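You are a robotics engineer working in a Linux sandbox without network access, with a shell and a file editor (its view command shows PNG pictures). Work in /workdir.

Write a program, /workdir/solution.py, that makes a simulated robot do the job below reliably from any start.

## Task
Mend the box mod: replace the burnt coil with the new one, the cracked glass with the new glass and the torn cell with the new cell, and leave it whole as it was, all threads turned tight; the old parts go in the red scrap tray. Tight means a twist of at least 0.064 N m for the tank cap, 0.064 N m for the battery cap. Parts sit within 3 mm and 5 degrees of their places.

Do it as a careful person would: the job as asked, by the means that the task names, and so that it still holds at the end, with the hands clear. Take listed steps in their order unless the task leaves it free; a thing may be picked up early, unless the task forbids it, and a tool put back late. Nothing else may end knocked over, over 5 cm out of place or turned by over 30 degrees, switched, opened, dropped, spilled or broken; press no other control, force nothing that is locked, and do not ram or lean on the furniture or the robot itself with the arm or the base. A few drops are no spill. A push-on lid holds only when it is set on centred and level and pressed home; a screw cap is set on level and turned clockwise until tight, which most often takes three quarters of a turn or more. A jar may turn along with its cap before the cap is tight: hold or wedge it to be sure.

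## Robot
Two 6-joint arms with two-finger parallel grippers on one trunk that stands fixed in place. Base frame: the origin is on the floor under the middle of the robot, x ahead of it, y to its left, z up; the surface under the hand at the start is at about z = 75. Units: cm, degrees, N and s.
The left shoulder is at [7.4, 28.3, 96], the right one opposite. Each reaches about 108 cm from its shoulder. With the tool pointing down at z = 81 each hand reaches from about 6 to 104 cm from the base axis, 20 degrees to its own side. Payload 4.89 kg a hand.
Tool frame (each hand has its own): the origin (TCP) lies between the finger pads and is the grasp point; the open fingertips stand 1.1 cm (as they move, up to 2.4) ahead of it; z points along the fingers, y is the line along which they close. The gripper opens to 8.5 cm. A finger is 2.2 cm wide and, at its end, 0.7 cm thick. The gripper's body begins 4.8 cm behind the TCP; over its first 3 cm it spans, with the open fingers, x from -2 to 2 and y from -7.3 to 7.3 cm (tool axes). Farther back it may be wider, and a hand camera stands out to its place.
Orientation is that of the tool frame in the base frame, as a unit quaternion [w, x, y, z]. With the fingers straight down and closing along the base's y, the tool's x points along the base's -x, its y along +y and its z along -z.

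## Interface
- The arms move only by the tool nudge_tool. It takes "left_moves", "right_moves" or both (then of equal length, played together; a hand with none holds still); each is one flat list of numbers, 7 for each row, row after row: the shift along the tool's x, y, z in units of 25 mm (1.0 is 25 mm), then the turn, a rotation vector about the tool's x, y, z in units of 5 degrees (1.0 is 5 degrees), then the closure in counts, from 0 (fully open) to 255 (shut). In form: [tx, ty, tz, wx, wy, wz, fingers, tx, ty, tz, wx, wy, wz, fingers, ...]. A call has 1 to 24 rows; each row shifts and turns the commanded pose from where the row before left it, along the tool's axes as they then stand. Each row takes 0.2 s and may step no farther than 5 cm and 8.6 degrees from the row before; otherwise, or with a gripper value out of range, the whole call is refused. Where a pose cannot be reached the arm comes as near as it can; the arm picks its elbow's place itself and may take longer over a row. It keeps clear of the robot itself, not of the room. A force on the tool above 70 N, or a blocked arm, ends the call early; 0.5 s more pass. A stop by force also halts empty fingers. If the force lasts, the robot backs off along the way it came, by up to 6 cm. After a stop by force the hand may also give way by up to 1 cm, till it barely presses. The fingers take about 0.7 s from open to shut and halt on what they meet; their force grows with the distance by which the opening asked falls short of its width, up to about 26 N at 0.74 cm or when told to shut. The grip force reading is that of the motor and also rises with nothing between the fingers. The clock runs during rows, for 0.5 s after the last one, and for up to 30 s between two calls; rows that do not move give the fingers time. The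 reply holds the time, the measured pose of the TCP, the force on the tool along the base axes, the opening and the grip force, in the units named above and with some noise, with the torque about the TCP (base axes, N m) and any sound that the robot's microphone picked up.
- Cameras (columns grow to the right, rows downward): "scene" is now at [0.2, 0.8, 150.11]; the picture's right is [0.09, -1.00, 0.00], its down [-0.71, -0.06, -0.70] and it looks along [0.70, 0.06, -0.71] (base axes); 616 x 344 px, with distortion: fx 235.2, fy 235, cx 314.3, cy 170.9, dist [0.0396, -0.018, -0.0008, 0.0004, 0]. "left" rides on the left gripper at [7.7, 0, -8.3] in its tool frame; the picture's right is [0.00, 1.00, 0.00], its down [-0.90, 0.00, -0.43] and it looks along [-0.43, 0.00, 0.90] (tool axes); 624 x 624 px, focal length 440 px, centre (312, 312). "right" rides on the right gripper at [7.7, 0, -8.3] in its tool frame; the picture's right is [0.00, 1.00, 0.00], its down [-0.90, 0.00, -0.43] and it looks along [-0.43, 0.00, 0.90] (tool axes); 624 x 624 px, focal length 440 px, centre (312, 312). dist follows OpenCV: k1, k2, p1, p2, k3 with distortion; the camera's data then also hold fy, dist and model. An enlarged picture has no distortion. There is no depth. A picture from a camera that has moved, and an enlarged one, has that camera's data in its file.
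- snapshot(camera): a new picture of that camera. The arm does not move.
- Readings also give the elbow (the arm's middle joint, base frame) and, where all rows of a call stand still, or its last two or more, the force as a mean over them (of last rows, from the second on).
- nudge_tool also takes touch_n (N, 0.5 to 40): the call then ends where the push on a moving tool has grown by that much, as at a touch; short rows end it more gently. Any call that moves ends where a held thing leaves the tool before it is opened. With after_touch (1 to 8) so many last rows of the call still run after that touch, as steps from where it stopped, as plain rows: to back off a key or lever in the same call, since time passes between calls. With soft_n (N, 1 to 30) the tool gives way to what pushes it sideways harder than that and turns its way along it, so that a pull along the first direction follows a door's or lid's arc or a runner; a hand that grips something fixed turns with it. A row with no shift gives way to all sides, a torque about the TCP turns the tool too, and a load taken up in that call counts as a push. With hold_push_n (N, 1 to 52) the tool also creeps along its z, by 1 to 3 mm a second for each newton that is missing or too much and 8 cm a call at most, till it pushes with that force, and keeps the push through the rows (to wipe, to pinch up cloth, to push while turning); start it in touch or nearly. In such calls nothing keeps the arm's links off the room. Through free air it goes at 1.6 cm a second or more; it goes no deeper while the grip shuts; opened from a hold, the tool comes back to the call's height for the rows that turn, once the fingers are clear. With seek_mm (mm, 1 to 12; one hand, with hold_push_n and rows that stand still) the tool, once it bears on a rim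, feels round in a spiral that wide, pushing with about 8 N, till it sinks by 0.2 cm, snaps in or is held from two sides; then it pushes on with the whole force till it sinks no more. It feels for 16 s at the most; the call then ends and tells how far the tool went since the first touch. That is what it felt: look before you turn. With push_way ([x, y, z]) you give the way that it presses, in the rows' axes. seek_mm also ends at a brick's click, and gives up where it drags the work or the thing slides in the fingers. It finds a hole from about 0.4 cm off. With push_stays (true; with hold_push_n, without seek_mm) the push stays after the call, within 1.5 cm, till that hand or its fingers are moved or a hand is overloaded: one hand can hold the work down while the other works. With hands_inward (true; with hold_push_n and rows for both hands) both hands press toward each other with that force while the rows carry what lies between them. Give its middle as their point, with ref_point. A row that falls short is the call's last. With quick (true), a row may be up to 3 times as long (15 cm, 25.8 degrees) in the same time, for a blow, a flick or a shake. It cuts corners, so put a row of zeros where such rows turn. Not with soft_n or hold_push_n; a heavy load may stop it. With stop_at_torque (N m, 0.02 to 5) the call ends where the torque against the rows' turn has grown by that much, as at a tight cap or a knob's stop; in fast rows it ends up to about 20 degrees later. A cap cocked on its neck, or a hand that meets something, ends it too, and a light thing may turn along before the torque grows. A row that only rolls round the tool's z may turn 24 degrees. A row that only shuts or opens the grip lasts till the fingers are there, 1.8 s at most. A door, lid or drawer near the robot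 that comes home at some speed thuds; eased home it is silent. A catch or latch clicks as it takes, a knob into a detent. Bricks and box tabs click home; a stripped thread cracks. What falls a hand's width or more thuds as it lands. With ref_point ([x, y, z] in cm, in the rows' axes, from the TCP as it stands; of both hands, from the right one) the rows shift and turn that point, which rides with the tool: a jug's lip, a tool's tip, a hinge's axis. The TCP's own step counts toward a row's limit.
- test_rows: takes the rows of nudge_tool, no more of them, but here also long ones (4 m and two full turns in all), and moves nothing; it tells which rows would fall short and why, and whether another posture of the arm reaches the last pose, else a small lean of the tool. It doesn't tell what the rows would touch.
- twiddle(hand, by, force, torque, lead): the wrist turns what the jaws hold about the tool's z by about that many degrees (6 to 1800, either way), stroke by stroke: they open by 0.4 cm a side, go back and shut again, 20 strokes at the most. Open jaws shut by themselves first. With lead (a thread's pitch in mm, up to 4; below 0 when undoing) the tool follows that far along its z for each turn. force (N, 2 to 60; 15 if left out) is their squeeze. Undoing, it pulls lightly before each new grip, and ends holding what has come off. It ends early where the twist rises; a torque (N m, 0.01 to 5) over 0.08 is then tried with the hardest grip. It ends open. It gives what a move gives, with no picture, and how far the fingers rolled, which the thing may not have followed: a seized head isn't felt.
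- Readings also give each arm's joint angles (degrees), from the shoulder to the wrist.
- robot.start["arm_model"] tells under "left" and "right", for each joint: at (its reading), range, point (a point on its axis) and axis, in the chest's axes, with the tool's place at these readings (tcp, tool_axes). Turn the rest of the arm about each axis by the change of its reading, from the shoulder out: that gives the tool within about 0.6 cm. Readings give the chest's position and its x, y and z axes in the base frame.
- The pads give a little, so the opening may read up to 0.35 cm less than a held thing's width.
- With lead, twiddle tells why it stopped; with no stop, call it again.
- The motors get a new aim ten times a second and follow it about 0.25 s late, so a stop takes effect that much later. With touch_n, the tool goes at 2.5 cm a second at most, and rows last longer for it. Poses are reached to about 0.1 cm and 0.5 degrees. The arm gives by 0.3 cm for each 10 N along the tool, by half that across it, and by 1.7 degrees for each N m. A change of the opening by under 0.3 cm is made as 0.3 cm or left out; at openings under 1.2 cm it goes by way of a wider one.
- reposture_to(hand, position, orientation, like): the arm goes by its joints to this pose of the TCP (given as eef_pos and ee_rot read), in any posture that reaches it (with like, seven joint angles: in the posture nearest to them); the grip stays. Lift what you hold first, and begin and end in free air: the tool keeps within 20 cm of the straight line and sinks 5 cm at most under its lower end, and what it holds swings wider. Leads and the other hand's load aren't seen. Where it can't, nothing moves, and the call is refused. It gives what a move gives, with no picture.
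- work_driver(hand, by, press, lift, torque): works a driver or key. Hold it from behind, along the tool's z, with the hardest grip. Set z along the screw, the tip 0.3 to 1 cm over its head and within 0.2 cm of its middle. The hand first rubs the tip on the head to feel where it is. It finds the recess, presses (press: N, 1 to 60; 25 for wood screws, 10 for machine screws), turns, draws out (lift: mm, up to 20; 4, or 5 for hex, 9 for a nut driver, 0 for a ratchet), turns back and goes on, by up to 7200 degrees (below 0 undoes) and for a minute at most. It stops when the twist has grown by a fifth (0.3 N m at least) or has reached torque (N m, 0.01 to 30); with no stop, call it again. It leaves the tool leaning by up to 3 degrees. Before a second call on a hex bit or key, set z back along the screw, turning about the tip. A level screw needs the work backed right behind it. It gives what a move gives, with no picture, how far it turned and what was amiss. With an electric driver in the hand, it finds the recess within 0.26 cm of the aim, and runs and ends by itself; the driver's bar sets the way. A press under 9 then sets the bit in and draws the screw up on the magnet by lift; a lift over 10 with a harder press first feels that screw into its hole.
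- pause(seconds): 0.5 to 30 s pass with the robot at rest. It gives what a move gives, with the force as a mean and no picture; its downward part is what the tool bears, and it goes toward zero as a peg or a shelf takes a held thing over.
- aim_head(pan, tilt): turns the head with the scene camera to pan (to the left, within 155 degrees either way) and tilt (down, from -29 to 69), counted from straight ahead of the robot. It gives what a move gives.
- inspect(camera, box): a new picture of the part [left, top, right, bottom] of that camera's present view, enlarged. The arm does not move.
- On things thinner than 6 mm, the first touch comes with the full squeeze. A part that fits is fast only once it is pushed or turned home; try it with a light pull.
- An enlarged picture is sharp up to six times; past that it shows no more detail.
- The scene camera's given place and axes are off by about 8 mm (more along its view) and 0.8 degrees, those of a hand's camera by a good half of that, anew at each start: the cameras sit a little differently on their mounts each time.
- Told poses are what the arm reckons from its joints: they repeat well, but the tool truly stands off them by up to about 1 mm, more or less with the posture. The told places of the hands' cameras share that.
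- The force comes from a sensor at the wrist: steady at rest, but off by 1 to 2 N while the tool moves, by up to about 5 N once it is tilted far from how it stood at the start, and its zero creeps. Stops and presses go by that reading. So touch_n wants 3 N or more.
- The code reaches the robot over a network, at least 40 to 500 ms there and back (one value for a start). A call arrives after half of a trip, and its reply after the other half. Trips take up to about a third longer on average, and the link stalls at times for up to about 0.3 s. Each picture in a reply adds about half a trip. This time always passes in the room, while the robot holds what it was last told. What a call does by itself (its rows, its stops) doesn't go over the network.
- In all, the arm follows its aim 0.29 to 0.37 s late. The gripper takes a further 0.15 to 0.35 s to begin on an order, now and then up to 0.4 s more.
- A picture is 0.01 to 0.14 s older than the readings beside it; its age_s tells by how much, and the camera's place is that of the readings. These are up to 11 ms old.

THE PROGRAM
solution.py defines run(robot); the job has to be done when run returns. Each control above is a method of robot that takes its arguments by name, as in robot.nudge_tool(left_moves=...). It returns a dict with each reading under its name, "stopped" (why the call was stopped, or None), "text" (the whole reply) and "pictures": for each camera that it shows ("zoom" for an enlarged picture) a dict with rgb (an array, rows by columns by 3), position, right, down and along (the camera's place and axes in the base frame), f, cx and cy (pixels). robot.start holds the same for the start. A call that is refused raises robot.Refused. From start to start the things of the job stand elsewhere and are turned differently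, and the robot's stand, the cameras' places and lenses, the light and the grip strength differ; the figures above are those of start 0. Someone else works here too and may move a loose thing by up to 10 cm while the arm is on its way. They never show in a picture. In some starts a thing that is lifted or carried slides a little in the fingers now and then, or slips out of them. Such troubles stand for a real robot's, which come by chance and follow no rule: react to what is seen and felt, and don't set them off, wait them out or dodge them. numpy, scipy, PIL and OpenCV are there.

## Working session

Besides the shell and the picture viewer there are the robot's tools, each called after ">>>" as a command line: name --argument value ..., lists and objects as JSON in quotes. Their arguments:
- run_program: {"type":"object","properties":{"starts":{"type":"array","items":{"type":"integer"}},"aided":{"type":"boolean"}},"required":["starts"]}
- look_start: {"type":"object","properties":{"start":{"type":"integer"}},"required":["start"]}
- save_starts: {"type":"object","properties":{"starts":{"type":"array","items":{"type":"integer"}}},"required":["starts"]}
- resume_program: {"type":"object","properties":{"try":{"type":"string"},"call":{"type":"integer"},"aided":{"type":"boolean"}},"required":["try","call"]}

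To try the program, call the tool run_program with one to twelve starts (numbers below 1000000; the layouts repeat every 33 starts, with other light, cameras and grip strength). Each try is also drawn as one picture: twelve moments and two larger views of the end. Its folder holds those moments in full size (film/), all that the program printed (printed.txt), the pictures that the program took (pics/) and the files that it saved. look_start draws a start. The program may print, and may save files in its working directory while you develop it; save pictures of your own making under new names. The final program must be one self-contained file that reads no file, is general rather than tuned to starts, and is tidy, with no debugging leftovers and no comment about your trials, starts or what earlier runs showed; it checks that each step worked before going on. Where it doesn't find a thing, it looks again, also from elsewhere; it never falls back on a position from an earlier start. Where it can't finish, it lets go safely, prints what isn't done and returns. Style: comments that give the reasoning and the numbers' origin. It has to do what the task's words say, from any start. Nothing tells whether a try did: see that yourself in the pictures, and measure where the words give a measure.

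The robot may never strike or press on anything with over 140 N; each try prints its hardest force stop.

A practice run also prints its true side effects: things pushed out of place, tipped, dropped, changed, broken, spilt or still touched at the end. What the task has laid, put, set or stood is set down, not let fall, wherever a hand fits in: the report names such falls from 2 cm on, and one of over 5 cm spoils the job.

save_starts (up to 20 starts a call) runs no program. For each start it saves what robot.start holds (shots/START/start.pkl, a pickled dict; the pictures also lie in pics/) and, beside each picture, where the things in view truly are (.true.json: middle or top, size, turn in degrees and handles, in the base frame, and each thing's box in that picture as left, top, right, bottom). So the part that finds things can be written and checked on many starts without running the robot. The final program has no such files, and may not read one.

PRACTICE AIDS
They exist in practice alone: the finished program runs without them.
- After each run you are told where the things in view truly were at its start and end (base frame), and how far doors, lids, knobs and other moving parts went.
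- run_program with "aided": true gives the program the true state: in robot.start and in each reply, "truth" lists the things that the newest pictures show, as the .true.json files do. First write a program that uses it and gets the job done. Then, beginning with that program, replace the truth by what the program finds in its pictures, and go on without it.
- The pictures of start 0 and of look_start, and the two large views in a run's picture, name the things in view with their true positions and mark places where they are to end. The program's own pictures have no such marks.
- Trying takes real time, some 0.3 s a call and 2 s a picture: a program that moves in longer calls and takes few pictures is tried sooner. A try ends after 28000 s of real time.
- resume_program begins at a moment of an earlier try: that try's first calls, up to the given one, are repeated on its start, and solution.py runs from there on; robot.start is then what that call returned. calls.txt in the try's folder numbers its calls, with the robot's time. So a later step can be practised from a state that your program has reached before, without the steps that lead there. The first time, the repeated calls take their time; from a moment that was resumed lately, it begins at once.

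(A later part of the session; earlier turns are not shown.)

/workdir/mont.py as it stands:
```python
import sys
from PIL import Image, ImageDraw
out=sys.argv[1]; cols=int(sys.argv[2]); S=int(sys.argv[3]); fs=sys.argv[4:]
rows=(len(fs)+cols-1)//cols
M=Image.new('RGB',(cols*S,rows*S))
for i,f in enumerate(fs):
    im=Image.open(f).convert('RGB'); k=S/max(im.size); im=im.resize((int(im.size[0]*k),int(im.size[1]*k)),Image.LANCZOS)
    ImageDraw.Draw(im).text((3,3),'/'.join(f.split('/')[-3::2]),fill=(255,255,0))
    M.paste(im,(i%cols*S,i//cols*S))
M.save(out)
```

>>> run_program --starts '[0,33,66,99,132,1,3,5]' --aided true

```text
start 0: the program crashed; ended at 4 s after 3 calls; force stops 0; side effects: none; picture: runs/016_start0/film.png
truly, at the start (base frame, cm): new glass middle [80.0, 26.9, 76.7], turned -86.0 degrees; new cell middle [72.1, 13.6, 78.5], turned 78.0 degrees; new coil middle [69.0, 21.4, 75.6], turned -19.0 degrees; tank cap middle [74.8, 4.7, 88.0], turned -90.0 degrees; battery cap middle [74.8, 0.9, 84.5], turned -90.0 degrees; cracked glass middle [74.8, 4.7, 85.9], turned -90.0 degrees; scrap tray top [76.2, -14.7, 75.7], turned -99.0 degrees; red scrap tray middle [76.2, -14.7, 76.5], turned -99.0 degrees; box mod middle [74.8, 2.8, 80.5], turned -90.0 degrees; service cradle middle [74.8, 2.8, 77.0], turned -90.0 degrees; new parts holder middle [74.8, 22.0, 76.3], turned -90.0 degrees; puff tester's pump knob middle [87.1, -44.0, 78.2], slid to -0.0 (shut 0.0, open 7.8); 12 V socket switch middle [96.4, 46.2, 80.7], turned to -12.0 degrees (shut -12.0, open 12.0)
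truly, at the end (base frame, cm): new glass middle [80.0, 26.9, 76.7], turned -86.0 degrees; new cell middle [72.1, 13.6, 78.5], turned 78.0 degrees; new coil middle [69.0, 21.4, 75.6], turned -19.0 degrees; tank cap middle [74.8, 4.7, 88.0], turned -90.0 degrees; battery cap middle [74.8, 0.9, 84.5], turned -90.0 degrees; cracked glass middle [74.8, 4.7, 85.9], turned -90.0 degrees; scrap tray top [76.2, -14.7, 75.7], turned -99.0 degrees; new parts holder middle [74.8, 22.0, 76.3], turned -90.0 degrees; red scrap tray middle [76.2, -14.7, 76.5], turned -99.0 degrees; box mod middle [74.8, 2.8, 80.5], turned -90.0 degrees; service cradle middle [74.8, 2.8, 77.0], turned -90.0 degrees
truly, parts that move: puff tester's pump knob slides from 0 (shut) to 78 (open) mm: -0 at the start, -0 to -0 on the way, -0 at the end; 12 V socket switch turns from -12 (shut) to 12 (open) degrees: -12 at the start, -12 to -12 on the way, -12 at the end
Traceback (most recent call last):
  File "solution.py", line 72, in run
    keep('open',h,robot.snapshot(camera=h))
    ~~~~^^^^^^^^^^^^^^^^^^^^^^^^^^^^^^^^^^^
  File "solution.py", line 69, in keep
    out.append(dict(tag=tag,hand=h,pic=pic,p=r[h+'_eef_pos'],q=r[h+'_ee_rot'],w=r[h+'_grip_width'],tank=tank))
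                                             ~^^^^^^^^^^^^^^
KeyError: 'left_eef_pos'

start 33: the program crashed; ended at 4 s after 3 calls; force stops 0; side effects: none; picture: runs/016_start33/film.png
truly, at the start (base frame, cm): new glass middle [80.0, 26.9, 76.7], turned -86.0 degrees; new cell middle [72.1, 13.6, 78.5], turned 78.0 degrees; new coil middle [69.0, 21.4, 75.6], turned -19.0 degrees; tank cap middle [74.8, 4.7, 88.0], turned -90.0 degrees; battery cap middle [74.8, 0.9, 84.5], turned -90.0 degrees; cracked glass middle [74.8, 4.7, 85.9], turned -90.0 degrees; scrap tray top [76.2, -14.7, 75.7], turned -99.0 degrees; red scrap tray middle [76.2, -14.7, 76.5], turned -99.0 degrees; new parts holder middle [74.8, 22.0, 76.3], turned -90.0 degrees; box mod middle [74.8, 2.8, 80.5], turned -90.0 degrees
truly, at the end (base frame, cm): new glass middle [80.0, 26.9, 76.7], turned -86.0 degrees; new cell middle [72.1, 13.6, 78.5], turned 78.0 degrees; new coil middle [69.0, 21.4, 75.6], turned -19.0 degrees; tank cap middle [74.8, 4.7, 88.0], turned -90.0 degrees; battery cap middle [74.8, 0.9, 84.5], turned -90.0 degrees; cracked glass middle [74.8, 4.7, 85.9], turned -90.0 degrees; scrap tray top [76.2, -14.7, 75.7], turned -99.0 degrees; new parts holder middle [74.8, 22.0, 76.3], turned -90.0 degrees; red scrap tray middle [76.2, -14.7, 76.5], turned -99.0 degrees; box mod middle [74.8, 2.8, 80.5], turned -90.0 degrees; service cradle middle [74.8, 2.8, 77.0], turned -90.0 degrees
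truly, parts that move: puff tester's pump knob slides from 0 (shut) to 78 (open) mm: -0 at the start, -0 to -0 on the way, -0 at the end
Traceback (most recent call last):
  File "solution.py", line 72, in run
    keep('open',h,robot.snapshot(camera=h))
    ~~~~^^^^^^^^^^^^^^^^^^^^^^^^^^^^^^^^^^^
  File "solution.py", line 69, in keep
    out.append(dict(tag=tag,hand=h,pic=pic,p=r[h+'_eef_pos'],q=r[h+'_ee_rot'],w=r[h+'_grip_width'],tank=tank))
                                             ~^^^^^^^^^^^^^^
KeyError: 'left_eef_pos'

start 66: the program crashed; ended at 4 s after 3 calls; force stops 0; side effects: none; picture: runs/016_start66/film.png
truly, at the start (base frame, cm): new glass middle [80.0, 26.9, 76.7], turned -86.0 degrees; new cell middle [72.1, 13.6, 78.5], turned 78.0 degrees; new coil middle [69.0, 21.4, 75.6], turned -19.0 degrees; tank cap middle [74.8, 4.7, 88.0], turned -90.0 degrees; battery cap middle [74.8, 0.9, 84.5], turned -90.0 degrees; cracked glass middle [74.8, 4.7, 85.9], turned -90.0 degrees; scrap tray top [76.2, -14.7, 75.7], turned -99.0 degrees; red scrap tray middle [76.2, -14.7, 76.5], turned -99.0 degrees; box mod middle [74.8, 2.8, 80.5], turned -90.0 degrees; service cradle middle [74.8, 2.8, 77.0], turned -90.0 degrees
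truly, at the end (base frame, cm): new glass middle [80.0, 26.9, 76.7], turned -86.0 degrees; new cell middle [72.1, 13.6, 78.5], turned 78.0 degrees; new coil middle [69.0, 21.4, 75.6], turned -19.0 degrees; tank cap middle [74.8, 4.7, 88.0], turned -90.0 degrees; battery cap middle [74.8, 0.9, 84.5], turned -90.0 degrees; cracked glass middle [74.8, 4.7, 85.9], turned -90.0 degrees; scrap tray top [76.2, -14.7, 75.7], turned -99.0 degrees; new parts holder middle [74.8, 22.0, 76.3], turned -90.0 degrees; red scrap tray middle [76.2, -14.7, 76.5], turned -99.0 degrees; box mod middle [74.8, 2.8, 80.5], turned -90.0 degrees; service cradle middle [74.8, 2.8, 77.0], turned -90.0 degrees; puff tester's pump knob middle [87.1, -44.0, 78.2], slid to -0.0 (shut 0.0, open 7.8)
truly, parts that move: puff tester's pump knob slides from 0 (shut) to 78 (open) mm: -0 at the start, -0 to -0 on the way, -0 at the end
Traceback (most recent call last):
  File "solution.py", line 72, in run
    keep('open',h,robot.snapshot(camera=h))
    ~~~~^^^^^^^^^^^^^^^^^^^^^^^^^^^^^^^^^^^
  File "solution.py", line 69, in keep
    out.append(dict(tag=tag,hand=h,pic=pic,p=r[h+'_eef_pos'],q=r[h+'_ee_rot'],w=r[h+'_grip_width'],tank=tank))
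                                             ~^^^^^^^^^^^^^^
KeyError: 'left_eef_pos'

start 99: the program crashed; ended at 3 s after 3 calls; force stops 0; side effects: none; picture: runs/016_start99/film.png
truly, at the start (base frame, cm): new glass middle [80.0, 26.9, 76.7], turned -86.0 degrees; new cell middle [72.1, 13.6, 78.5], turned 78.0 degrees; new coil middle [69.0, 21.4, 75.6], turned -19.0 degrees; tank cap middle [74.8, 4.7, 88.0], turned -90.0 degrees; battery cap middle [74.8, 0.9, 84.5], turned -90.0 degrees; cracked glass middle [74.8, 4.7, 85.9], turned -90.0 degrees; scrap tray top [76.2, -14.7, 75.7], turned -99.0 degrees; new parts holder middle [74.8, 22.0, 76.3], turned -90.0 degrees; red scrap tray middle [76.2, -14.7, 76.5], turned -99.0 degrees; box mod middle [74.8, 2.8, 80.5], turned -90.0 degrees; 12 V socket switch middle [96.4, 46.2, 80.7], turned to -12.0 degrees (shut -12.0, open 12.0); service cradle middle [74.8, 2.8, 77.0], turned -90.0 degrees
truly, at the end (base frame, cm): new glass middle [80.0, 26.9, 76.7], turned -86.0 degrees; new cell middle [72.1, 13.6, 78.5], turned 78.0 degrees; new coil middle [69.0, 21.4, 75.6], turned -19.0 degrees; tank cap middle [74.8, 4.7, 88.0], turned -90.0 degrees; battery cap middle [74.8, 0.9, 84.5], turned -90.0 degrees; cracked glass middle [74.8, 4.7, 85.9], turned -90.0 degrees; scrap tray top [76.2, -14.7, 75.7], turned -99.0 degrees; new parts holder middle [74.8, 22.0, 76.3], turned -90.0 degrees; red scrap tray middle [76.2, -14.7, 76.5], turned -99.0 degrees; box mod middle [74.8, 2.8, 80.5], turned -90.0 degrees; service cradle middle [74.8, 2.8, 77.0], turned -90.0 degrees; puff tester's pump knob middle [87.1, -44.0, 78.2], slid to -0.0 (shut 0.0, open 7.8)
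truly, parts that move: 12 V socket switch turns from -12 (shut) to 12 (open) degrees: -12 at the start, -12 to -12 on the way, -12 at the end; puff tester's pump knob slides from 0 (shut) to 78 (open) mm: -0 at the start, -0 to -0 on the way, -0 at the end
Traceback (most recent call last):
  File "solution.py", line 72, in run
    keep('open',h,robot.snapshot(camera=h))
    ~~~~^^^^^^^^^^^^^^^^^^^^^^^^^^^^^^^^^^^
  File "solution.py", line 69, in keep
    out.append(dict(tag=tag,hand=h,pic=pic,p=r[h+'_eef_pos'],q=r[h+'_ee_rot'],w=r[h+'_grip_width'],tank=tank))
                                             ~^^^^^^^^^^^^^^
KeyError: 'left_eef_pos'

start 132: the program crashed; ended at 4 s after 3 calls; force stops 0; side effects: none; picture: runs/016_start132/film.png
truly, at the start (base frame, cm): new glass middle [80.0, 26.9, 76.7], turned -86.0 degrees; new cell middle [72.1, 13.6, 78.5], turned 78.0 degrees; new coil middle [69.0, 21.4, 75.6], turned -19.0 degrees; tank cap middle [74.8, 4.7, 88.0], turned -90.0 degrees; battery cap middle [74.8, 0.9, 84.5], turned -90.0 degrees; cracked glass middle [74.8, 4.7, 85.9], turned -90.0 degrees; scrap tray top [76.2, -14.7, 75.7], turned -99.0 degrees; red scrap tray middle [76.2, -14.7, 76.5], turned -99.0 degrees; puff tester's pump knob middle [87.1, -44.0, 78.2], slid to -0.0 (shut 0.0, open 7.8); box mod middle [74.8, 2.8, 80.5], turned -90.0 degrees; service cradle middle [74.8, 2.8, 77.0], turned -90.0 degrees; new parts holder middle [74.8, 22.0, 76.3], turned -90.0 degrees
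truly, at the end (base frame, cm): new glass middle [80.0, 26.9, 76.7], turned -86.0 degrees; new cell middle [72.1, 13.6, 78.5], turned 78.0 degrees; new coil middle [69.0, 21.4, 75.6], turned -19.0 degrees; tank cap middle [74.8, 4.7, 88.0], turned -90.0 degrees; battery cap middle [74.8, 0.9, 84.5], turned -90.0 degrees; cracked glass middle [74.8, 4.7, 85.9], turned -90.0 degrees; scrap tray top [76.2, -14.7, 75.7], turned -99.0 degrees; new parts holder middle [74.8, 22.0, 76.3], turned -90.0 degrees; red scrap tray middle [76.2, -14.7, 76.5], turned -99.0 degrees; box mod middle [74.8, 2.8, 80.5], turned -90.0 degrees; service cradle middle [74.8, 2.8, 77.0], turned -90.0 degrees; puff tester's pump knob middle [87.1, -44.0, 78.2], slid to -0.0 (shut 0.0, open 7.8)
truly, parts that move: puff tester's pump knob slides from 0 (shut) to 78 (open) mm: -0 at the start, -0 to -0 on the way, -0 at the end
Traceback (most recent call last):
  File "solution.py", line 72, in run
    keep('open',h,robot.snapshot(camera=h))
    ~~~~^^^^^^^^^^^^^^^^^^^^^^^^^^^^^^^^^^^
  File "solution.py", line 69, in keep
    out.append(dict(tag=tag,hand=h,pic=pic,p=r[h+'_eef_pos'],q=r[h+'_ee_rot'],w=r[h+'_grip_width'],tank=tank))
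                                             ~^^^^^^^^^^^^^^
KeyError: 'left_eef_pos'

start 1: the program crashed; ended at 5 s after 3 calls; force stops 0; side effects: none; picture: runs/016_start1/film.png
truly, at the start (base frame, cm): new glass middle [77.0, 10.9, 76.6], turned -1.0 degrees; new cell middle [73.9, 30.2, 78.2], turned 28.0 degrees; new coil middle [85.7, 22.1, 75.9], turned -107.0 degrees; tank cap middle [79.8, 4.7, 88.0], turned -90.0 degrees; battery cap middle [79.8, 0.9, 84.5], turned -90.0 degrees; cracked glass middle [79.8, 4.7, 85.9], turned -90.0 degrees; scrap tray top [81.6, -15.4, 75.7], turned -90.0 degrees; new parts holder middle [79.8, 22.0, 76.3], turned -90.0 degrees; red scrap tray middle [81.6, -15.4, 76.5], turned -90.0 degrees; box mod middle [79.8, 2.8, 80.5], turned -90.0 degrees
truly, at the end (base frame, cm): new glass middle [77.0, 10.9, 76.6], turned -1.0 degrees; new cell middle [73.9, 30.2, 78.2], turned 28.0 degrees; new coil middle [85.7, 22.1, 75.9], turned -107.0 degrees; tank cap middle [79.8, 4.7, 88.0], turned -90.0 degrees; battery cap middle [79.8, 0.9, 84.5], turned -90.0 degrees; cracked glass middle [79.8, 4.7, 85.9], turned -90.0 degrees; scrap tray top [81.6, -15.4, 75.7], turned -90.0 degrees; new parts holder middle [79.8, 22.0, 76.3], turned -90.0 degrees; red scrap tray middle [81.6, -15.4, 76.5], turned -90.0 degrees; box mod middle [79.8, 2.8, 80.5], turned -90.0 degrees; service cradle middle [79.8, 2.8, 77.0], turned -90.0 degrees
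truly, parts that move: puff tester's pump knob slides from 0 (shut) to 78 (open) mm: -0 at the start, -0 to -0 on the way, -0 at the end
Traceback (most recent call last):
  File "solution.py", line 72, in run
    keep('open',h,robot.snapshot(camera=h))
    ~~~~^^^^^^^^^^^^^^^^^^^^^^^^^^^^^^^^^^^
  File "solution.py", line 69, in keep
    out.append(dict(tag=tag,hand=h,pic=pic,p=r[h+'_eef_pos'],q=r[h+'_ee_rot'],w=r[h+'_grip_width'],tank=tank))
                                             ~^^^^^^^^^^^^^^
KeyError: 'left_eef_pos'

start 3: the program crashed; ended at 3 s after 3 calls; force stops 0; side effects: none; picture: runs/016_start3/film.png
truly, at the start (base frame, cm): new glass middle [79.6, 15.0, 78.1], turned 73.0 degrees; new cell middle [71.1, 19.8, 75.9], turned 90.0 degrees; new coil middle [85.6, 23.9, 75.9], turned -161.0 degrees; tank cap middle [79.8, 4.7, 88.0], turned -90.0 degrees; battery cap middle [79.8, 0.9, 84.5], turned -90.0 degrees; cracked glass middle [79.8, 4.7, 85.9], turned -90.0 degrees; scrap tray top [83.9, -19.7, 75.7], turned -70.0 degrees; new parts holder middle [79.8, 22.0, 76.3], turned -90.0 degrees; red scrap tray middle [83.9, -19.7, 76.5], turned -70.0 degrees; box mod middle [79.8, 2.8, 80.5], turned -90.0 degrees
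truly, at the end (base frame, cm): new glass middle [79.6, 15.0, 78.1], turned 73.0 degrees; new cell middle [71.1, 19.8, 75.9], turned 90.0 degrees; new coil middle [85.6, 23.9, 75.9], turned -161.0 degrees; tank cap middle [79.8, 4.7, 88.0], turned -90.0 degrees; battery cap middle [79.8, 0.9, 84.5], turned -90.0 degrees; cracked glass middle [79.8, 4.7, 85.9], turned -90.0 degrees; scrap tray top [83.9, -19.7, 75.7], turned -70.0 degrees; new parts holder middle [79.8, 22.0, 76.3], turned -90.0 degrees; red scrap tray middle [83.9, -19.7, 76.5], turned -70.0 degrees; box mod middle [79.8, 2.8, 80.5], turned -90.0 degrees; service cradle middle [79.8, 2.8, 77.0], turned -90.0 degrees; puff tester's pump knob middle [92.1, -44.0, 78.2], slid to -0.0 (shut 0.0, open 7.8)
truly, parts that move: puff tester's pump knob slides from 0 (shut) to 78 (open) mm: -0 at the start, -0 to -0 on the way, -0 at the end
Traceback (most recent call last):
  File "solution.py", line 72, in run
    keep('open',h,robot.snapshot(camera=h))
    ~~~~^^^^^^^^^^^^^^^^^^^^^^^^^^^^^^^^^^^
  File "solution.py", line 69, in keep
    out.append(dict(tag=tag,hand=h,pic=pic,p=r[h+'_eef_pos'],q=r[h+'_ee_rot'],w=r[h+'_grip_width'],tank=tank))
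                                             ~^^^^^^^^^^^^^^
KeyError: 'left_eef_pos'

start 5: the program crashed; ended at 5 s after 3 calls; force stops 0; side effects: none; picture: runs/016_start5/film.png
truly, at the start (base frame, cm): new glass middle [86.1, 4.7, 76.6], turned -92.0 degrees; new cell middle [74.4, 14.5, 78.2], turned -166.0 degrees; new coil middle [74.3, 24.0, 75.6], turned 103.0 degrees; tank cap middle [79.8, -5.3, 88.0], turned -90.0 degrees; battery cap middle [79.8, -9.1, 84.5], turned -90.0 degrees; cracked glass middle [79.8, -5.3, 85.9], turned -90.0 degrees; scrap tray top [84.4, -29.3, 75.7], turned -128.0 degrees; new parts holder middle [79.8, 12.0, 76.3], turned -90.0 degrees; red scrap tray middle [84.4, -29.3, 76.5], turned -128.0 degrees; box mod middle [79.8, -7.2, 80.5], turned -90.0 degrees
truly, at the end (base frame, cm): new glass middle [86.1, 4.7, 76.6], turned -92.0 degrees; new cell middle [74.4, 14.5, 78.2], turned -166.0 degrees; new coil middle [74.3, 24.0, 75.6], turned 103.0 degrees; tank cap middle [79.8, -5.3, 88.0], turned -90.0 degrees; battery cap middle [79.8, -9.1, 84.5], turned -90.0 degrees; cracked glass middle [79.8, -5.3, 85.9], turned -90.0 degrees; scrap tray top [84.4, -29.3, 75.7], turned -128.0 degrees; new parts holder middle [79.8, 12.0, 76.3], turned -90.0 degrees; red scrap tray middle [84.4, -29.3, 76.5], turned -128.0 degrees; box mod middle [79.8, -7.2, 80.5], turned -90.0 degrees; service cradle middle [79.8, -7.2, 77.0], turned -90.0 degrees
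Traceback (most recent call last):
  File "solution.py", line 72, in run
    keep('open',h,robot.snapshot(camera=h))
    ~~~~^^^^^^^^^^^^^^^^^^^^^^^^^^^^^^^^^^^
  File "solution.py", line 69, in keep
    out.append(dict(tag=tag,hand=h,pic=pic,p=r[h+'_eef_pos'],q=r[h+'_ee_rot'],w=r[h+'_grip_width'],tank=tank))
                                             ~^^^^^^^^^^^^^^
KeyError: 'left_eef_pos'
```

```bash
cd /workdir; ls runs runs/016_start0; python3 - <<'E'
import pickle,glob,numpy as np
from PIL import Image
rows=[]
for f in sorted(glob.glob('runs/*/cal.pkl'))[:3]:
    o=pickle.load(open(f,'rb'))
    rows.append(np.hstack([np.array(Image.fromarray(x['pic']['rgb']).resize((520,520))) for x in o if x['hand']=='left' and x['tag'] in('openL','openR','shut')]))
Image.fromarray(np.vstack(rows[:2])).save('/tmp/m.png')
E
```

```text
runs:
002_start0
003_start0
004_start0
006_start0
007_start0
008_start0
009_start0
010_start0
011_start0
012_start0
013_start0
014_start0
015_start0
016_start0
016_start1
016_start132
016_start3
016_start33
016_start5
016_start66
016_start99

runs/016_start0:
calls.txt
film
film.png
pics
printed.txt
solution.pyTraceback (most recent call last):
  File "<stdin>", line 7, in <module>
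    return _nx.concatenate(arrs, 0, dtype=dtype, casting=casting)
           ~~~~~~~~~~~~~~~^^^^^^^^^^^^^^^^^^^^^^^^^^^^^^^^^^^^^^^
ValueError: need at least one array to concatenate
```

View /tmp/m.png

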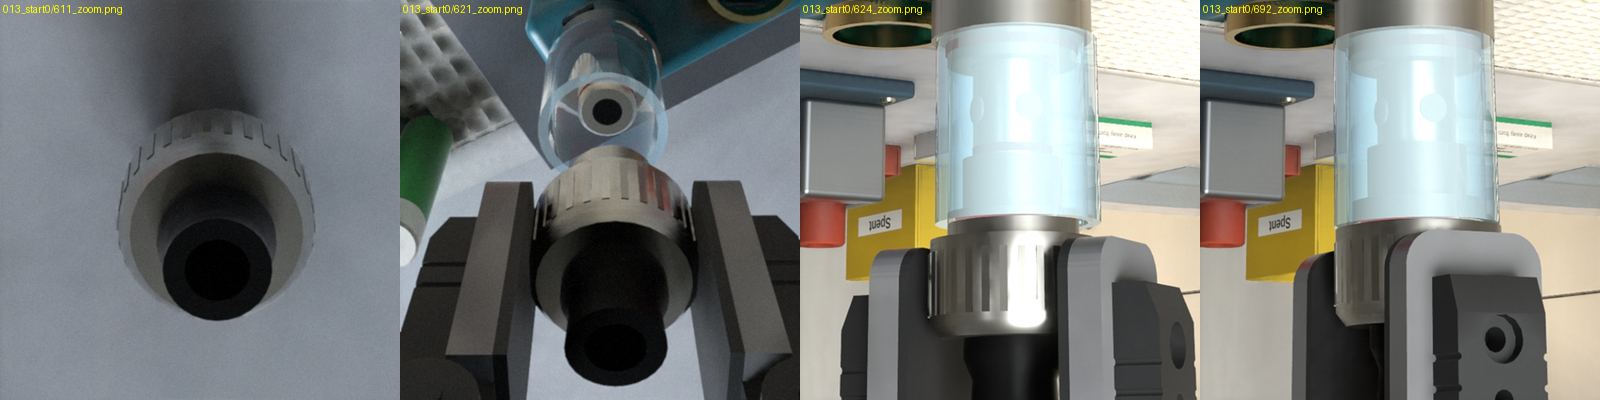

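```bash
cd /workdir; ls; ls dev runs; cat dev/base.py; cat dev/c1.py; cat last.sh
```

```text
dev
last.sh
mont.py
pics
runs
shots
solution.py
start0
summ.py
dev:
base.py
c1.py
e1.py
e2.py
e3.py
e4.py
e5.py
e6.py
e7.py
e8.py
e9.py

runs:
002_start0
003_start0
004_start0
006_start0
007_start0
008_start0
009_start0
010_start0
011_start0
012_start0
013_start0
014_start0
015_start0
016_start0
016_start1
016_start132
016_start3
016_start33
016_start5
016_start66
016_start99
import numpy as np
from scipy.spatial.transform import Rotation as Rot
D=np.diag([-1.,1,-1])
Ry=lambda a:Rot.from_euler('y',a,degrees=True).as_matrix()
Rz=lambda a:Rot.from_euler('z',a,degrees=True).as_matrix()
Rx=lambda a:Rot.from_euler('x',a,degrees=True).as_matrix()
def cnt(w): return float(np.clip(255*(1-w/8.5),0,255))
class B:
    watch=()
    def __init__(s,robot):
        s.rb=robot; s.r=robot.start; s.g={h:cnt(s.r[h+'_grip_width']) if s.r[h+'_grasp_force']<5 else 255 for h in('left','right')}
    def pose(s,h):
        q=s.r[h+'_ee_rot']; return np.array(s.r[h+'_eef_pos'],float), Rot.from_quat([q[1],q[2],q[3],q[0]]).as_matrix()
    def show(s,h,tag=''):
        r=s.r
        extra=[l for l in r['text'].split('\n') if not l.startswith(('stopped','time_s','left_','right_','chest','head pan','left joints','right joints','truth'))]
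        p,R=s.pose(h)
        print(tag,h[0],'t',r['time_s'],r[h+'_eef_pos'],'rv',np.round(Rot.from_matrix(R@D.T).as_rotvec(degrees=True),1),'F',r[h+'_contact_force'],'T',r[h+'_ft_torque'],'w',r[h+'_grip_width'],'gf',r[h+'_grasp_force'],(r['stopped'] or '')[:90],extra)
    def rows(s,h,rows,tag='',**k):
        s.r=s.rb.nudge_tool(**{h+'_moves':[float(x) for x in rows]},**k); s.show(h,tag); return s.r
    def go(s,h,p,R=None,step=4.5,tag='go',**k):
        p0,R0=s.pose(h); R1=R0 if R is None else R; p1=np.array(p,float)
        rv=Rot.from_matrix(R0.T@R1).as_rotvec()
        n=int(max(1,np.ceil(np.linalg.norm(p1-p0)/step),np.ceil(np.degrees(np.linalg.norm(rv))/8)))
        out=[];R=R0
        for i in range(n):
            out+=list(R.T@(p1-p0)/n/2.5)+list(np.degrees(rv)/n/5)+[s.g[h]]
            R=R@Rot.from_rotvec(rv/n).as_matrix()
        for i in range(0,n,24):
            s.rows(h,out[7*i:7*i+168],tag,**k)
            if s.r['stopped']: break
    def fine(s,h,p,R=None):
        s.go(h,p,R); s.go(h,p,R,tag='fine')
    def rel(s,h,d,**k): s.go(h,s.pose(h)[0]+d,**k)
    def grip(s,h,g):
        s.g[h]=g; s.rows(h,[0]*6+[g],'grip'); s.rows(h,([0]*6+[g])*2,'grip')
    def call(s,name,h=None,**k):
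        s.r=getattr(s.rb,name)(**({'hand':h} if h and name!='pause' else {}),**k); s.show(h or 'left',name); return s.r
    def snap(s,c):
        r=s.rb.snapshot(camera=c); s.tr(r); return r['pictures'][c]
    def zoom(s,c,box):
        r=s.rb.inspect(camera=c,box=box); return r['pictures']['zoom']
    def zoom_at(s,h,P,half=70):
        p,R=s.pose(h); c=p+R@[7.7,0,-8.3]; v=R.T@(np.array(P)-c)
        z=v@[-.43,0,.9]; u=312+440*v[1]/z; w=312+440*(v@[-.9,0,-.43])/z
        u=np.clip(u,half,624-half); w=np.clip(w,half,624-half)
        return s.zoom(h,[int(u-half),int(w-half),int(u+half),int(w+half)])
    def tr(s,r):
        T=r.get('truth')
        if T:
            for t in (T['things'] if isinstance(T,dict) else T):
                if any(k in t['name'] for k in s.watch) and 'centre' in t:
                    print('      ',t['name'],t['centre'],t.get('size'),t.get('yaw'),t.get('tilt'),t.get('foot_top_z'))
    def exact(s,h,p,Q):
        show=s.show; s.show=lambda *a:None; p=np.array(p,float)
        s.go(h,p,Q)
        for i in range(4):
            if np.linalg.norm((s.pose(h)[0]-p)[:2])<0.025: break
            s.go(h,p+np.array([0,0,.2])*(i%2==0))
        s.show=show
import pickle
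def run(robot):
    b=B(robot); b.show=lambda *a:None; Z=np.array([0,0,1.])
    T=robot.start['truth']; T=T['things'] if isinstance(T,dict) else T
    tank=np.array([t['centre'] for t in T if t['name']=='tank cap'][0])
    out=[]
    def keep(tag,h,r):
        pic=r['pictures'].get('zoom') or r['pictures'][h]
        out.append(dict(tag=tag,hand=h,pic=pic,p=r[h+'_eef_pos'],q=r[h+'_ee_rot'],w=r[h+'_grip_width'],tank=tank))
    b.go('left',[tank[0]-24,28,90],D); b.go('right',[tank[0]-24,-28,90],D)
    for h,s in(('left',1),('right',-1)):
        keep('open',h,robot.snapshot(camera=h))
        keep('openL',h,robot.inspect(camera=h,box=[0,330,260,590]))
        keep('openR',h,robot.inspect(camera=h,box=[364,330,624,590]))
        b.grip(h,255)
        keep('shut',h,robot.inspect(camera=h,box=[212,310,412,510]))
        b.grip(h,0)
        for x,y,z in((-6,7,99),(-6,0,95)):
            for a in(-120,-60,0,60,120):
                b.go(h,[tank[0]+x,tank[1]+y*s,z],Rz(a)@D) if a>-120 else (b.go(h,b.pose(h)[0]*[1,1,0]+Z*z,D),b.go(h,[tank[0]+x,tank[1]+y*s,z],Rz(a)@D))
                robot.pause(seconds=0.5)
                keep('roll',h,robot.snapshot(camera=h))
        b.go(h,[55,40*s,105],D)
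    pickle.dump(out,open('cal.pkl','wb'))
#!/bin/bash
# show last run's log and a montage
d=$(ls -d runs/* | tail -1); echo $d; cat $d/printed.txt | grep -v -E '^ +(service)' | sed -e 's/stopped in row \([0-9]*\) ([a-z]* hand): the force on the tool changed.*/TOUCH row \1/' | cut -c1-${W:-260}
python3 mont.py /tmp/m.png ${C:-4} ${S:-420} $(ls $d/pics/*.png | grep -v /000_)
```

```bash
cd /workdir; python3 - <<'E'
import re
s=open('dev/c1.py').read()
s=s.replace("p=r[h+'_eef_pos'],q=r[h+'_ee_rot'],w=r[h+'_grip_width']","p=b.r[h+'_eef_pos'],q=b.r[h+'_ee_rot'],w=b.r[h+'_grip_width']")
s=s.replace("robot.pause(seconds=0.5)","b.r=robot.pause(seconds=0.5)")
open('dev/c1.py','w').write(s)
E
cat dev/base.py dev/c1.py > solution.py; cat summ.py mont.py; python3 summ.py | head -60
```

```text
import json,sys,pickle
for s in sorted(int(x) for x in __import__('os').listdir('shots')):
    d={}
    for c in ['scene','left','right']:
        for t in json.load(open(f'shots/{s}/pics/000_{c}.true.json'))['things']:
            d[t['name']]=t
    st=pickle.load(open(f'shots/{s}/start.pkl','rb'))
    print('---',s, st['left_eef_pos'], st['right_eef_pos'], st.get('head pan, tilt'))
    for n,t in d.items():
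        if 'size' in t and 'centre' in t: print('   ',n.ljust(18),t['centre'],t['size'],t['yaw'],t['tilt'],t['foot_top_z'])
import sys
from PIL import Image, ImageDraw
out=sys.argv[1]; cols=int(sys.argv[2]); S=int(sys.argv[3]); fs=sys.argv[4:]
rows=(len(fs)+cols-1)//cols
M=Image.new('RGB',(cols*S,rows*S))
for i,f in enumerate(fs):
    im=Image.open(f).convert('RGB'); k=S/max(im.size); im=im.resize((int(im.size[0]*k),int(im.size[1]*k)),Image.LANCZOS)
    ImageDraw.Draw(im).text((3,3),'/'.join(f.split('/')[-3::2]),fill=(255,255,0))
    M.paste(im,(i%cols*S,i//cols*S))
M.save(out)
--- 0 [64.67, 34.38, 109.98] [63.46, -18.91, 105.03] [5.1, 45.3]
    new glass          [80.0, 26.9, 76.7] [2.5, 2.5, 2.8] -86.0 0 [75.3, 78.1]
    new cell           [72.1, 13.6, 78.5] [1.8, 1.8, 6.5] 78.0 0 [75.3, 81.8]
    new coil           [69.0, 21.4, 75.6] [1.2, 1.2, 2.6] -19.0 90 [75.0, 76.2]
    tank cap           [74.8, 4.7, 88.0] [2.5, 2.5, 3.8] -90.0 0 [86.1, 89.9]
    battery cap        [74.8, 0.9, 84.5] [2.7, 2.7, 2.3] -90.0 0 [83.3, 85.6]
    cracked glass      [74.8, 4.7, 85.9] [2.5, 2.5, 2.8] -90.0 0 [84.5, 87.3]
    red scrap tray     [76.2, -14.7, 76.5] [15.0, 11.0, 2.5] -99.0 0 [75.3, 77.8]
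    box mod            [74.8, 2.8, 80.5] [6.8, 3.0, 8.8] -90.0 0 [76.1, 84.9]
    service cradle     [74.8, 2.8, 77.0] [13.0, 9.0, 3.4] -90.0 0 [75.3, 78.7]
    new parts holder   [74.8, 22.0, 76.3] [15.0, 6.0, 2.1] -90.0 0 [75.3, 77.4]
--- 1 [57.41, 29.74, 112.42] [57.34, -16.41, 112.95] [5.7, 41.5]
    new glass          [77.0, 10.9, 76.6] [2.5, 2.5, 2.8] -1.0 90 [75.1, 78.0]
    new cell           [73.9, 30.2, 78.2] [1.8, 1.8, 6.5] 28.0 0 [75.0, 81.5]
    new coil           [85.7, 22.1, 75.9] [1.2, 1.2, 2.6] -107.0 90 [75.3, 76.5]
    tank cap           [79.8, 4.7, 88.0] [2.5, 2.5, 3.8] -90.0 0 [86.1, 89.9]
    battery cap        [79.8, 0.9, 84.5] [2.7, 2.7, 2.3] -90.0 0 [83.3, 85.6]
    cracked glass      [79.8, 4.7, 85.9] [2.5, 2.5, 2.8] -90.0 0 [84.5, 87.3]
    new parts holder   [79.8, 22.0, 76.3] [15.0, 6.0, 2.1] -90.0 0 [75.3, 77.4]
    red scrap tray     [81.6, -15.4, 76.5] [15.0, 11.0, 2.5] -90.0 0 [75.3, 77.8]
    box mod            [79.8, 2.8, 80.5] [6.8, 3.0, 8.8] -90.0 0 [76.1, 84.9]
--- 2 [51.9, 21.19, 104.75] [63.97, -29.74, 105.78] [-2.1, 40.1]
    new glass          [89.9, 19.1, 76.7] [2.5, 2.5, 2.8] -165.0 0 [75.3, 78.1]
    new cell           [79.0, 28.8, 78.2] [1.8, 1.8, 6.5] -58.0 0 [75.0, 81.5]
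    new coil           [78.9, 18.0, 75.6] [1.2, 1.2, 2.6] 166.0 90 [75.0, 76.2]
    tank cap           [84.8, 4.7, 88.0] [2.5, 2.5, 3.8] -90.0 0 [86.1, 89.9]
    battery cap        [84.8, 0.9, 84.5] [2.7, 2.7, 2.3] -90.0 0 [83.3, 85.6]
    cracked glass      [84.8, 4.7, 85.9] [2.5, 2.5, 2.8] -90.0 0 [84.5, 87.3]
    red scrap tray     [86.6, -20.0, 76.5] [15.0, 11.0, 2.5] -103.0 0 [75.3, 77.8]
    new parts holder   [86.0, 24.7, 76.3] [15.0, 6.0, 2.1] -94.0 0 [75.3, 77.4]
--- 3 [53.43, 26.48, 105.1] [58.07, -25.38, 108.72] [-5.2, 43.9]
    new glass          [79.6, 15.0, 78.1] [2.5, 2.5, 2.8] 73.0 0 [76.7, 79.5]
    new cell           [71.1, 19.8, 75.9] [1.8, 1.8, 6.5] 90.0 90 [74.6, 77.2]
    new coil           [85.6, 23.9, 75.9] [1.2, 1.2, 2.6] -161.0 90 [75.3, 76.5]
    tank cap           [79.8, 4.7, 88.0] [2.5, 2.5, 3.8] -90.0 0 [86.1, 89.9]
    battery cap        [79.8, 0.9, 84.5] [2.7, 2.7, 2.3] -90.0 0 [83.3, 85.6]
    cracked glass      [79.8, 4.7, 85.9] [2.5, 2.5, 2.8] -90.0 0 [84.5, 87.3]
    new parts holder   [79.8, 22.0, 76.3] [15.0, 6.0, 2.1] -90.0 0 [75.3, 77.4]
    red scrap tray     [83.9, -19.7, 76.5] [15.0, 11.0, 2.5] -70.0 0 [75.3, 77.8]
    box mod            [79.8, 2.8, 80.5] [6.8, 3.0, 8.8] -90.0 0 [76.1, 84.9]
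--- 4 [58.39, 21.67, 112.32] [52.29, -20.17, 111.78] [-1.8, 42.9]
    new glass          [73.4, 20.4, 76.2] [2.5, 2.5, 2.8] -87.0 90 [74.4, 78.0]
    new cell           [74.0, 13.0, 78.2] [1.8, 1.8, 6.5] 79.0 0 [75.0, 81.5]
    new coil           [85.2, 20.3, 75.9] [1.2, 1.2, 2.6] -33.0 90 [75.3, 76.5]
    tank cap           [79.8, -0.3, 88.0] [2.5, 2.5, 3.8] -90.0 0 [86.1, 89.9]
    battery cap        [79.8, -4.1, 84.5] [2.7, 2.7, 2.3] -90.0 0 [83.3, 85.6]
    cracked glass      [79.8, -0.3, 85.9] [2.5, 2.5, 2.8] -90.0 0 [84.5, 87.3]
    new parts holder   [79.8, 17.0, 76.3] [15.0, 6.0, 2.1] -90.0 0 [75.3, 77.4]
--- 5 [64.74, 29.57, 110.99] [54.05, -31.41, 106.43] [-8.6, 45.0]
    new glass          [86.1, 4.7, 76.6] [2.5, 2.5, 2.8] -92.0 90 [75.0, 78.1]
    new cell           [74.4, 14.5, 78.2] [1.8, 1.8, 6.5] -166.0 0 [75.0, 81.5]
    new coil           [74.3, 24.0, 75.6] [1.2, 1.2, 2.6] 103.0 90 [75.0, 76.3]
    tank cap           [79.8, -5.3, 88.0] [2.5, 2.5, 3.8] -90.0 0 [86.1, 89.9]
    battery cap        [79.8, -9.1, 84.5] [2.7, 2.7, 2.3] -90.0 0 [83.3, 85.6]
    cracked glass      [79.8, -5.3, 85.9] [2.5, 2.5, 2.8] -90.0 0 [84.5, 87.3]
    new parts holder   [79.8, 12.0, 76.3] [15.0, 6.0, 2.1] -90.0 0 [75.3, 77.4]
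    red scrap tray     [84.4, -29.3, 76.5] [15.0, 11.0, 2.5] -128.0 0 [75.3, 77.8]
    box mod            [79.8, -7.2, 80.5] [6.8, 3.0, 8.8] -90.0 0 [76.1, 84.9]
--- 6 [53.84, 15.69, 109.64] [54.8, -27.23, 112.82] [-10.1, 39.9]
    new glass          [85.5, 3.4, 76.7] [2.5, 2.5, 2.8] -43.0 0 [75.3, 78.1]Traceback (most recent call last):
  File "/workdir/summ.py", line 10, in <module>
    if 'size' in t and 'centre' in t: print('   ',n.ljust(18),t['centre'],t['size'],t['yaw'],t['tilt'],t['foot_top_z'])
                                      ~~~~~^^^^^^^^^^^^^^^^^^^^^^^^^^^^^^^^^^^^^^^^^^^^^^^^^^^^^^^^^^^^^^^^^^^^^^^^^^^^
BrokenPipeError: [Errno 32] Broken pipe
```

>>> run_program --starts '[0]' --aided true

```text
start 0: the program ran to its end; ended at 125 s after 84 calls; force stops 0; side effects: none; picture: runs/017_start0/film.png
truly, at the start (base frame, cm): new glass middle [80.0, 26.9, 76.7], turned -86.0 degrees; new cell middle [72.1, 13.6, 78.5], turned 78.0 degrees; new coil middle [69.0, 21.4, 75.6], turned -19.0 degrees; tank cap middle [74.8, 4.7, 88.0], turned -90.0 degrees; battery cap middle [74.8, 0.9, 84.5], turned -90.0 degrees; cracked glass middle [74.8, 4.7, 85.9], turned -90.0 degrees; scrap tray top [76.2, -14.7, 75.7], turned -99.0 degrees; red scrap tray middle [76.2, -14.7, 76.5], turned -99.0 degrees; box mod middle [74.8, 2.8, 80.5], turned -90.0 degrees; service cradle middle [74.8, 2.8, 77.0], turned -90.0 degrees; new parts holder middle [74.8, 22.0, 76.3], turned -90.0 degrees; puff tester's pump knob middle [87.1, -44.0, 78.2], slid to -0.0 (shut 0.0, open 7.8); 12 V socket switch middle [96.4, 46.2, 80.7], turned to -12.0 degrees (shut -12.0, open 12.0)
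truly, at the end (base frame, cm): new glass middle [80.0, 26.9, 76.7], turned -86.0 degrees; new cell middle [72.1, 13.6, 78.5], turned 78.0 degrees; new coil middle [69.0, 21.4, 75.6], turned -19.0 degrees; tank cap middle [74.8, 4.7, 88.0], turned -90.0 degrees; battery cap middle [74.8, 0.9, 84.5], turned -90.0 degrees; cracked glass middle [74.8, 4.7, 85.9], turned -90.0 degrees; scrap tray top [76.2, -14.7, 75.7], turned -99.0 degrees; new parts holder middle [74.8, 22.0, 76.3], turned -90.0 degrees; puff tester's pump knob middle [87.1, -44.0, 78.2], slid to -0.0 (shut 0.0, open 7.8); battery test key middle [77.6, -63.4, 78.2], slid to -0.0 (shut 0.0, open 0.2); red scrap tray middle [76.2, -14.7, 76.5], turned -99.0 degrees
truly, parts that move: puff tester's pump knob slides from 0 (shut) to 78 (open) mm: -0 at the start, -0 to -0 on the way, -0 at the end; 12 V socket switch turns from -12 (shut) to 12 (open) degrees: -12 at the start, -12 to -12 on the way, -12 at the end; adapter's folding pins turns from 0 (shut) to 90 (open) degrees: 0 at the start, 0 to 0 on the way, 0 at the end; blister cover turns from 0 (shut) to 120 (open) degrees: -0 at the start, -0 to -0 on the way, -0 at the end; battery test key slides from 0 (shut) to 2 (open) mm: -0 at the start, -0 to -0 on the way, -0 at the end
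```

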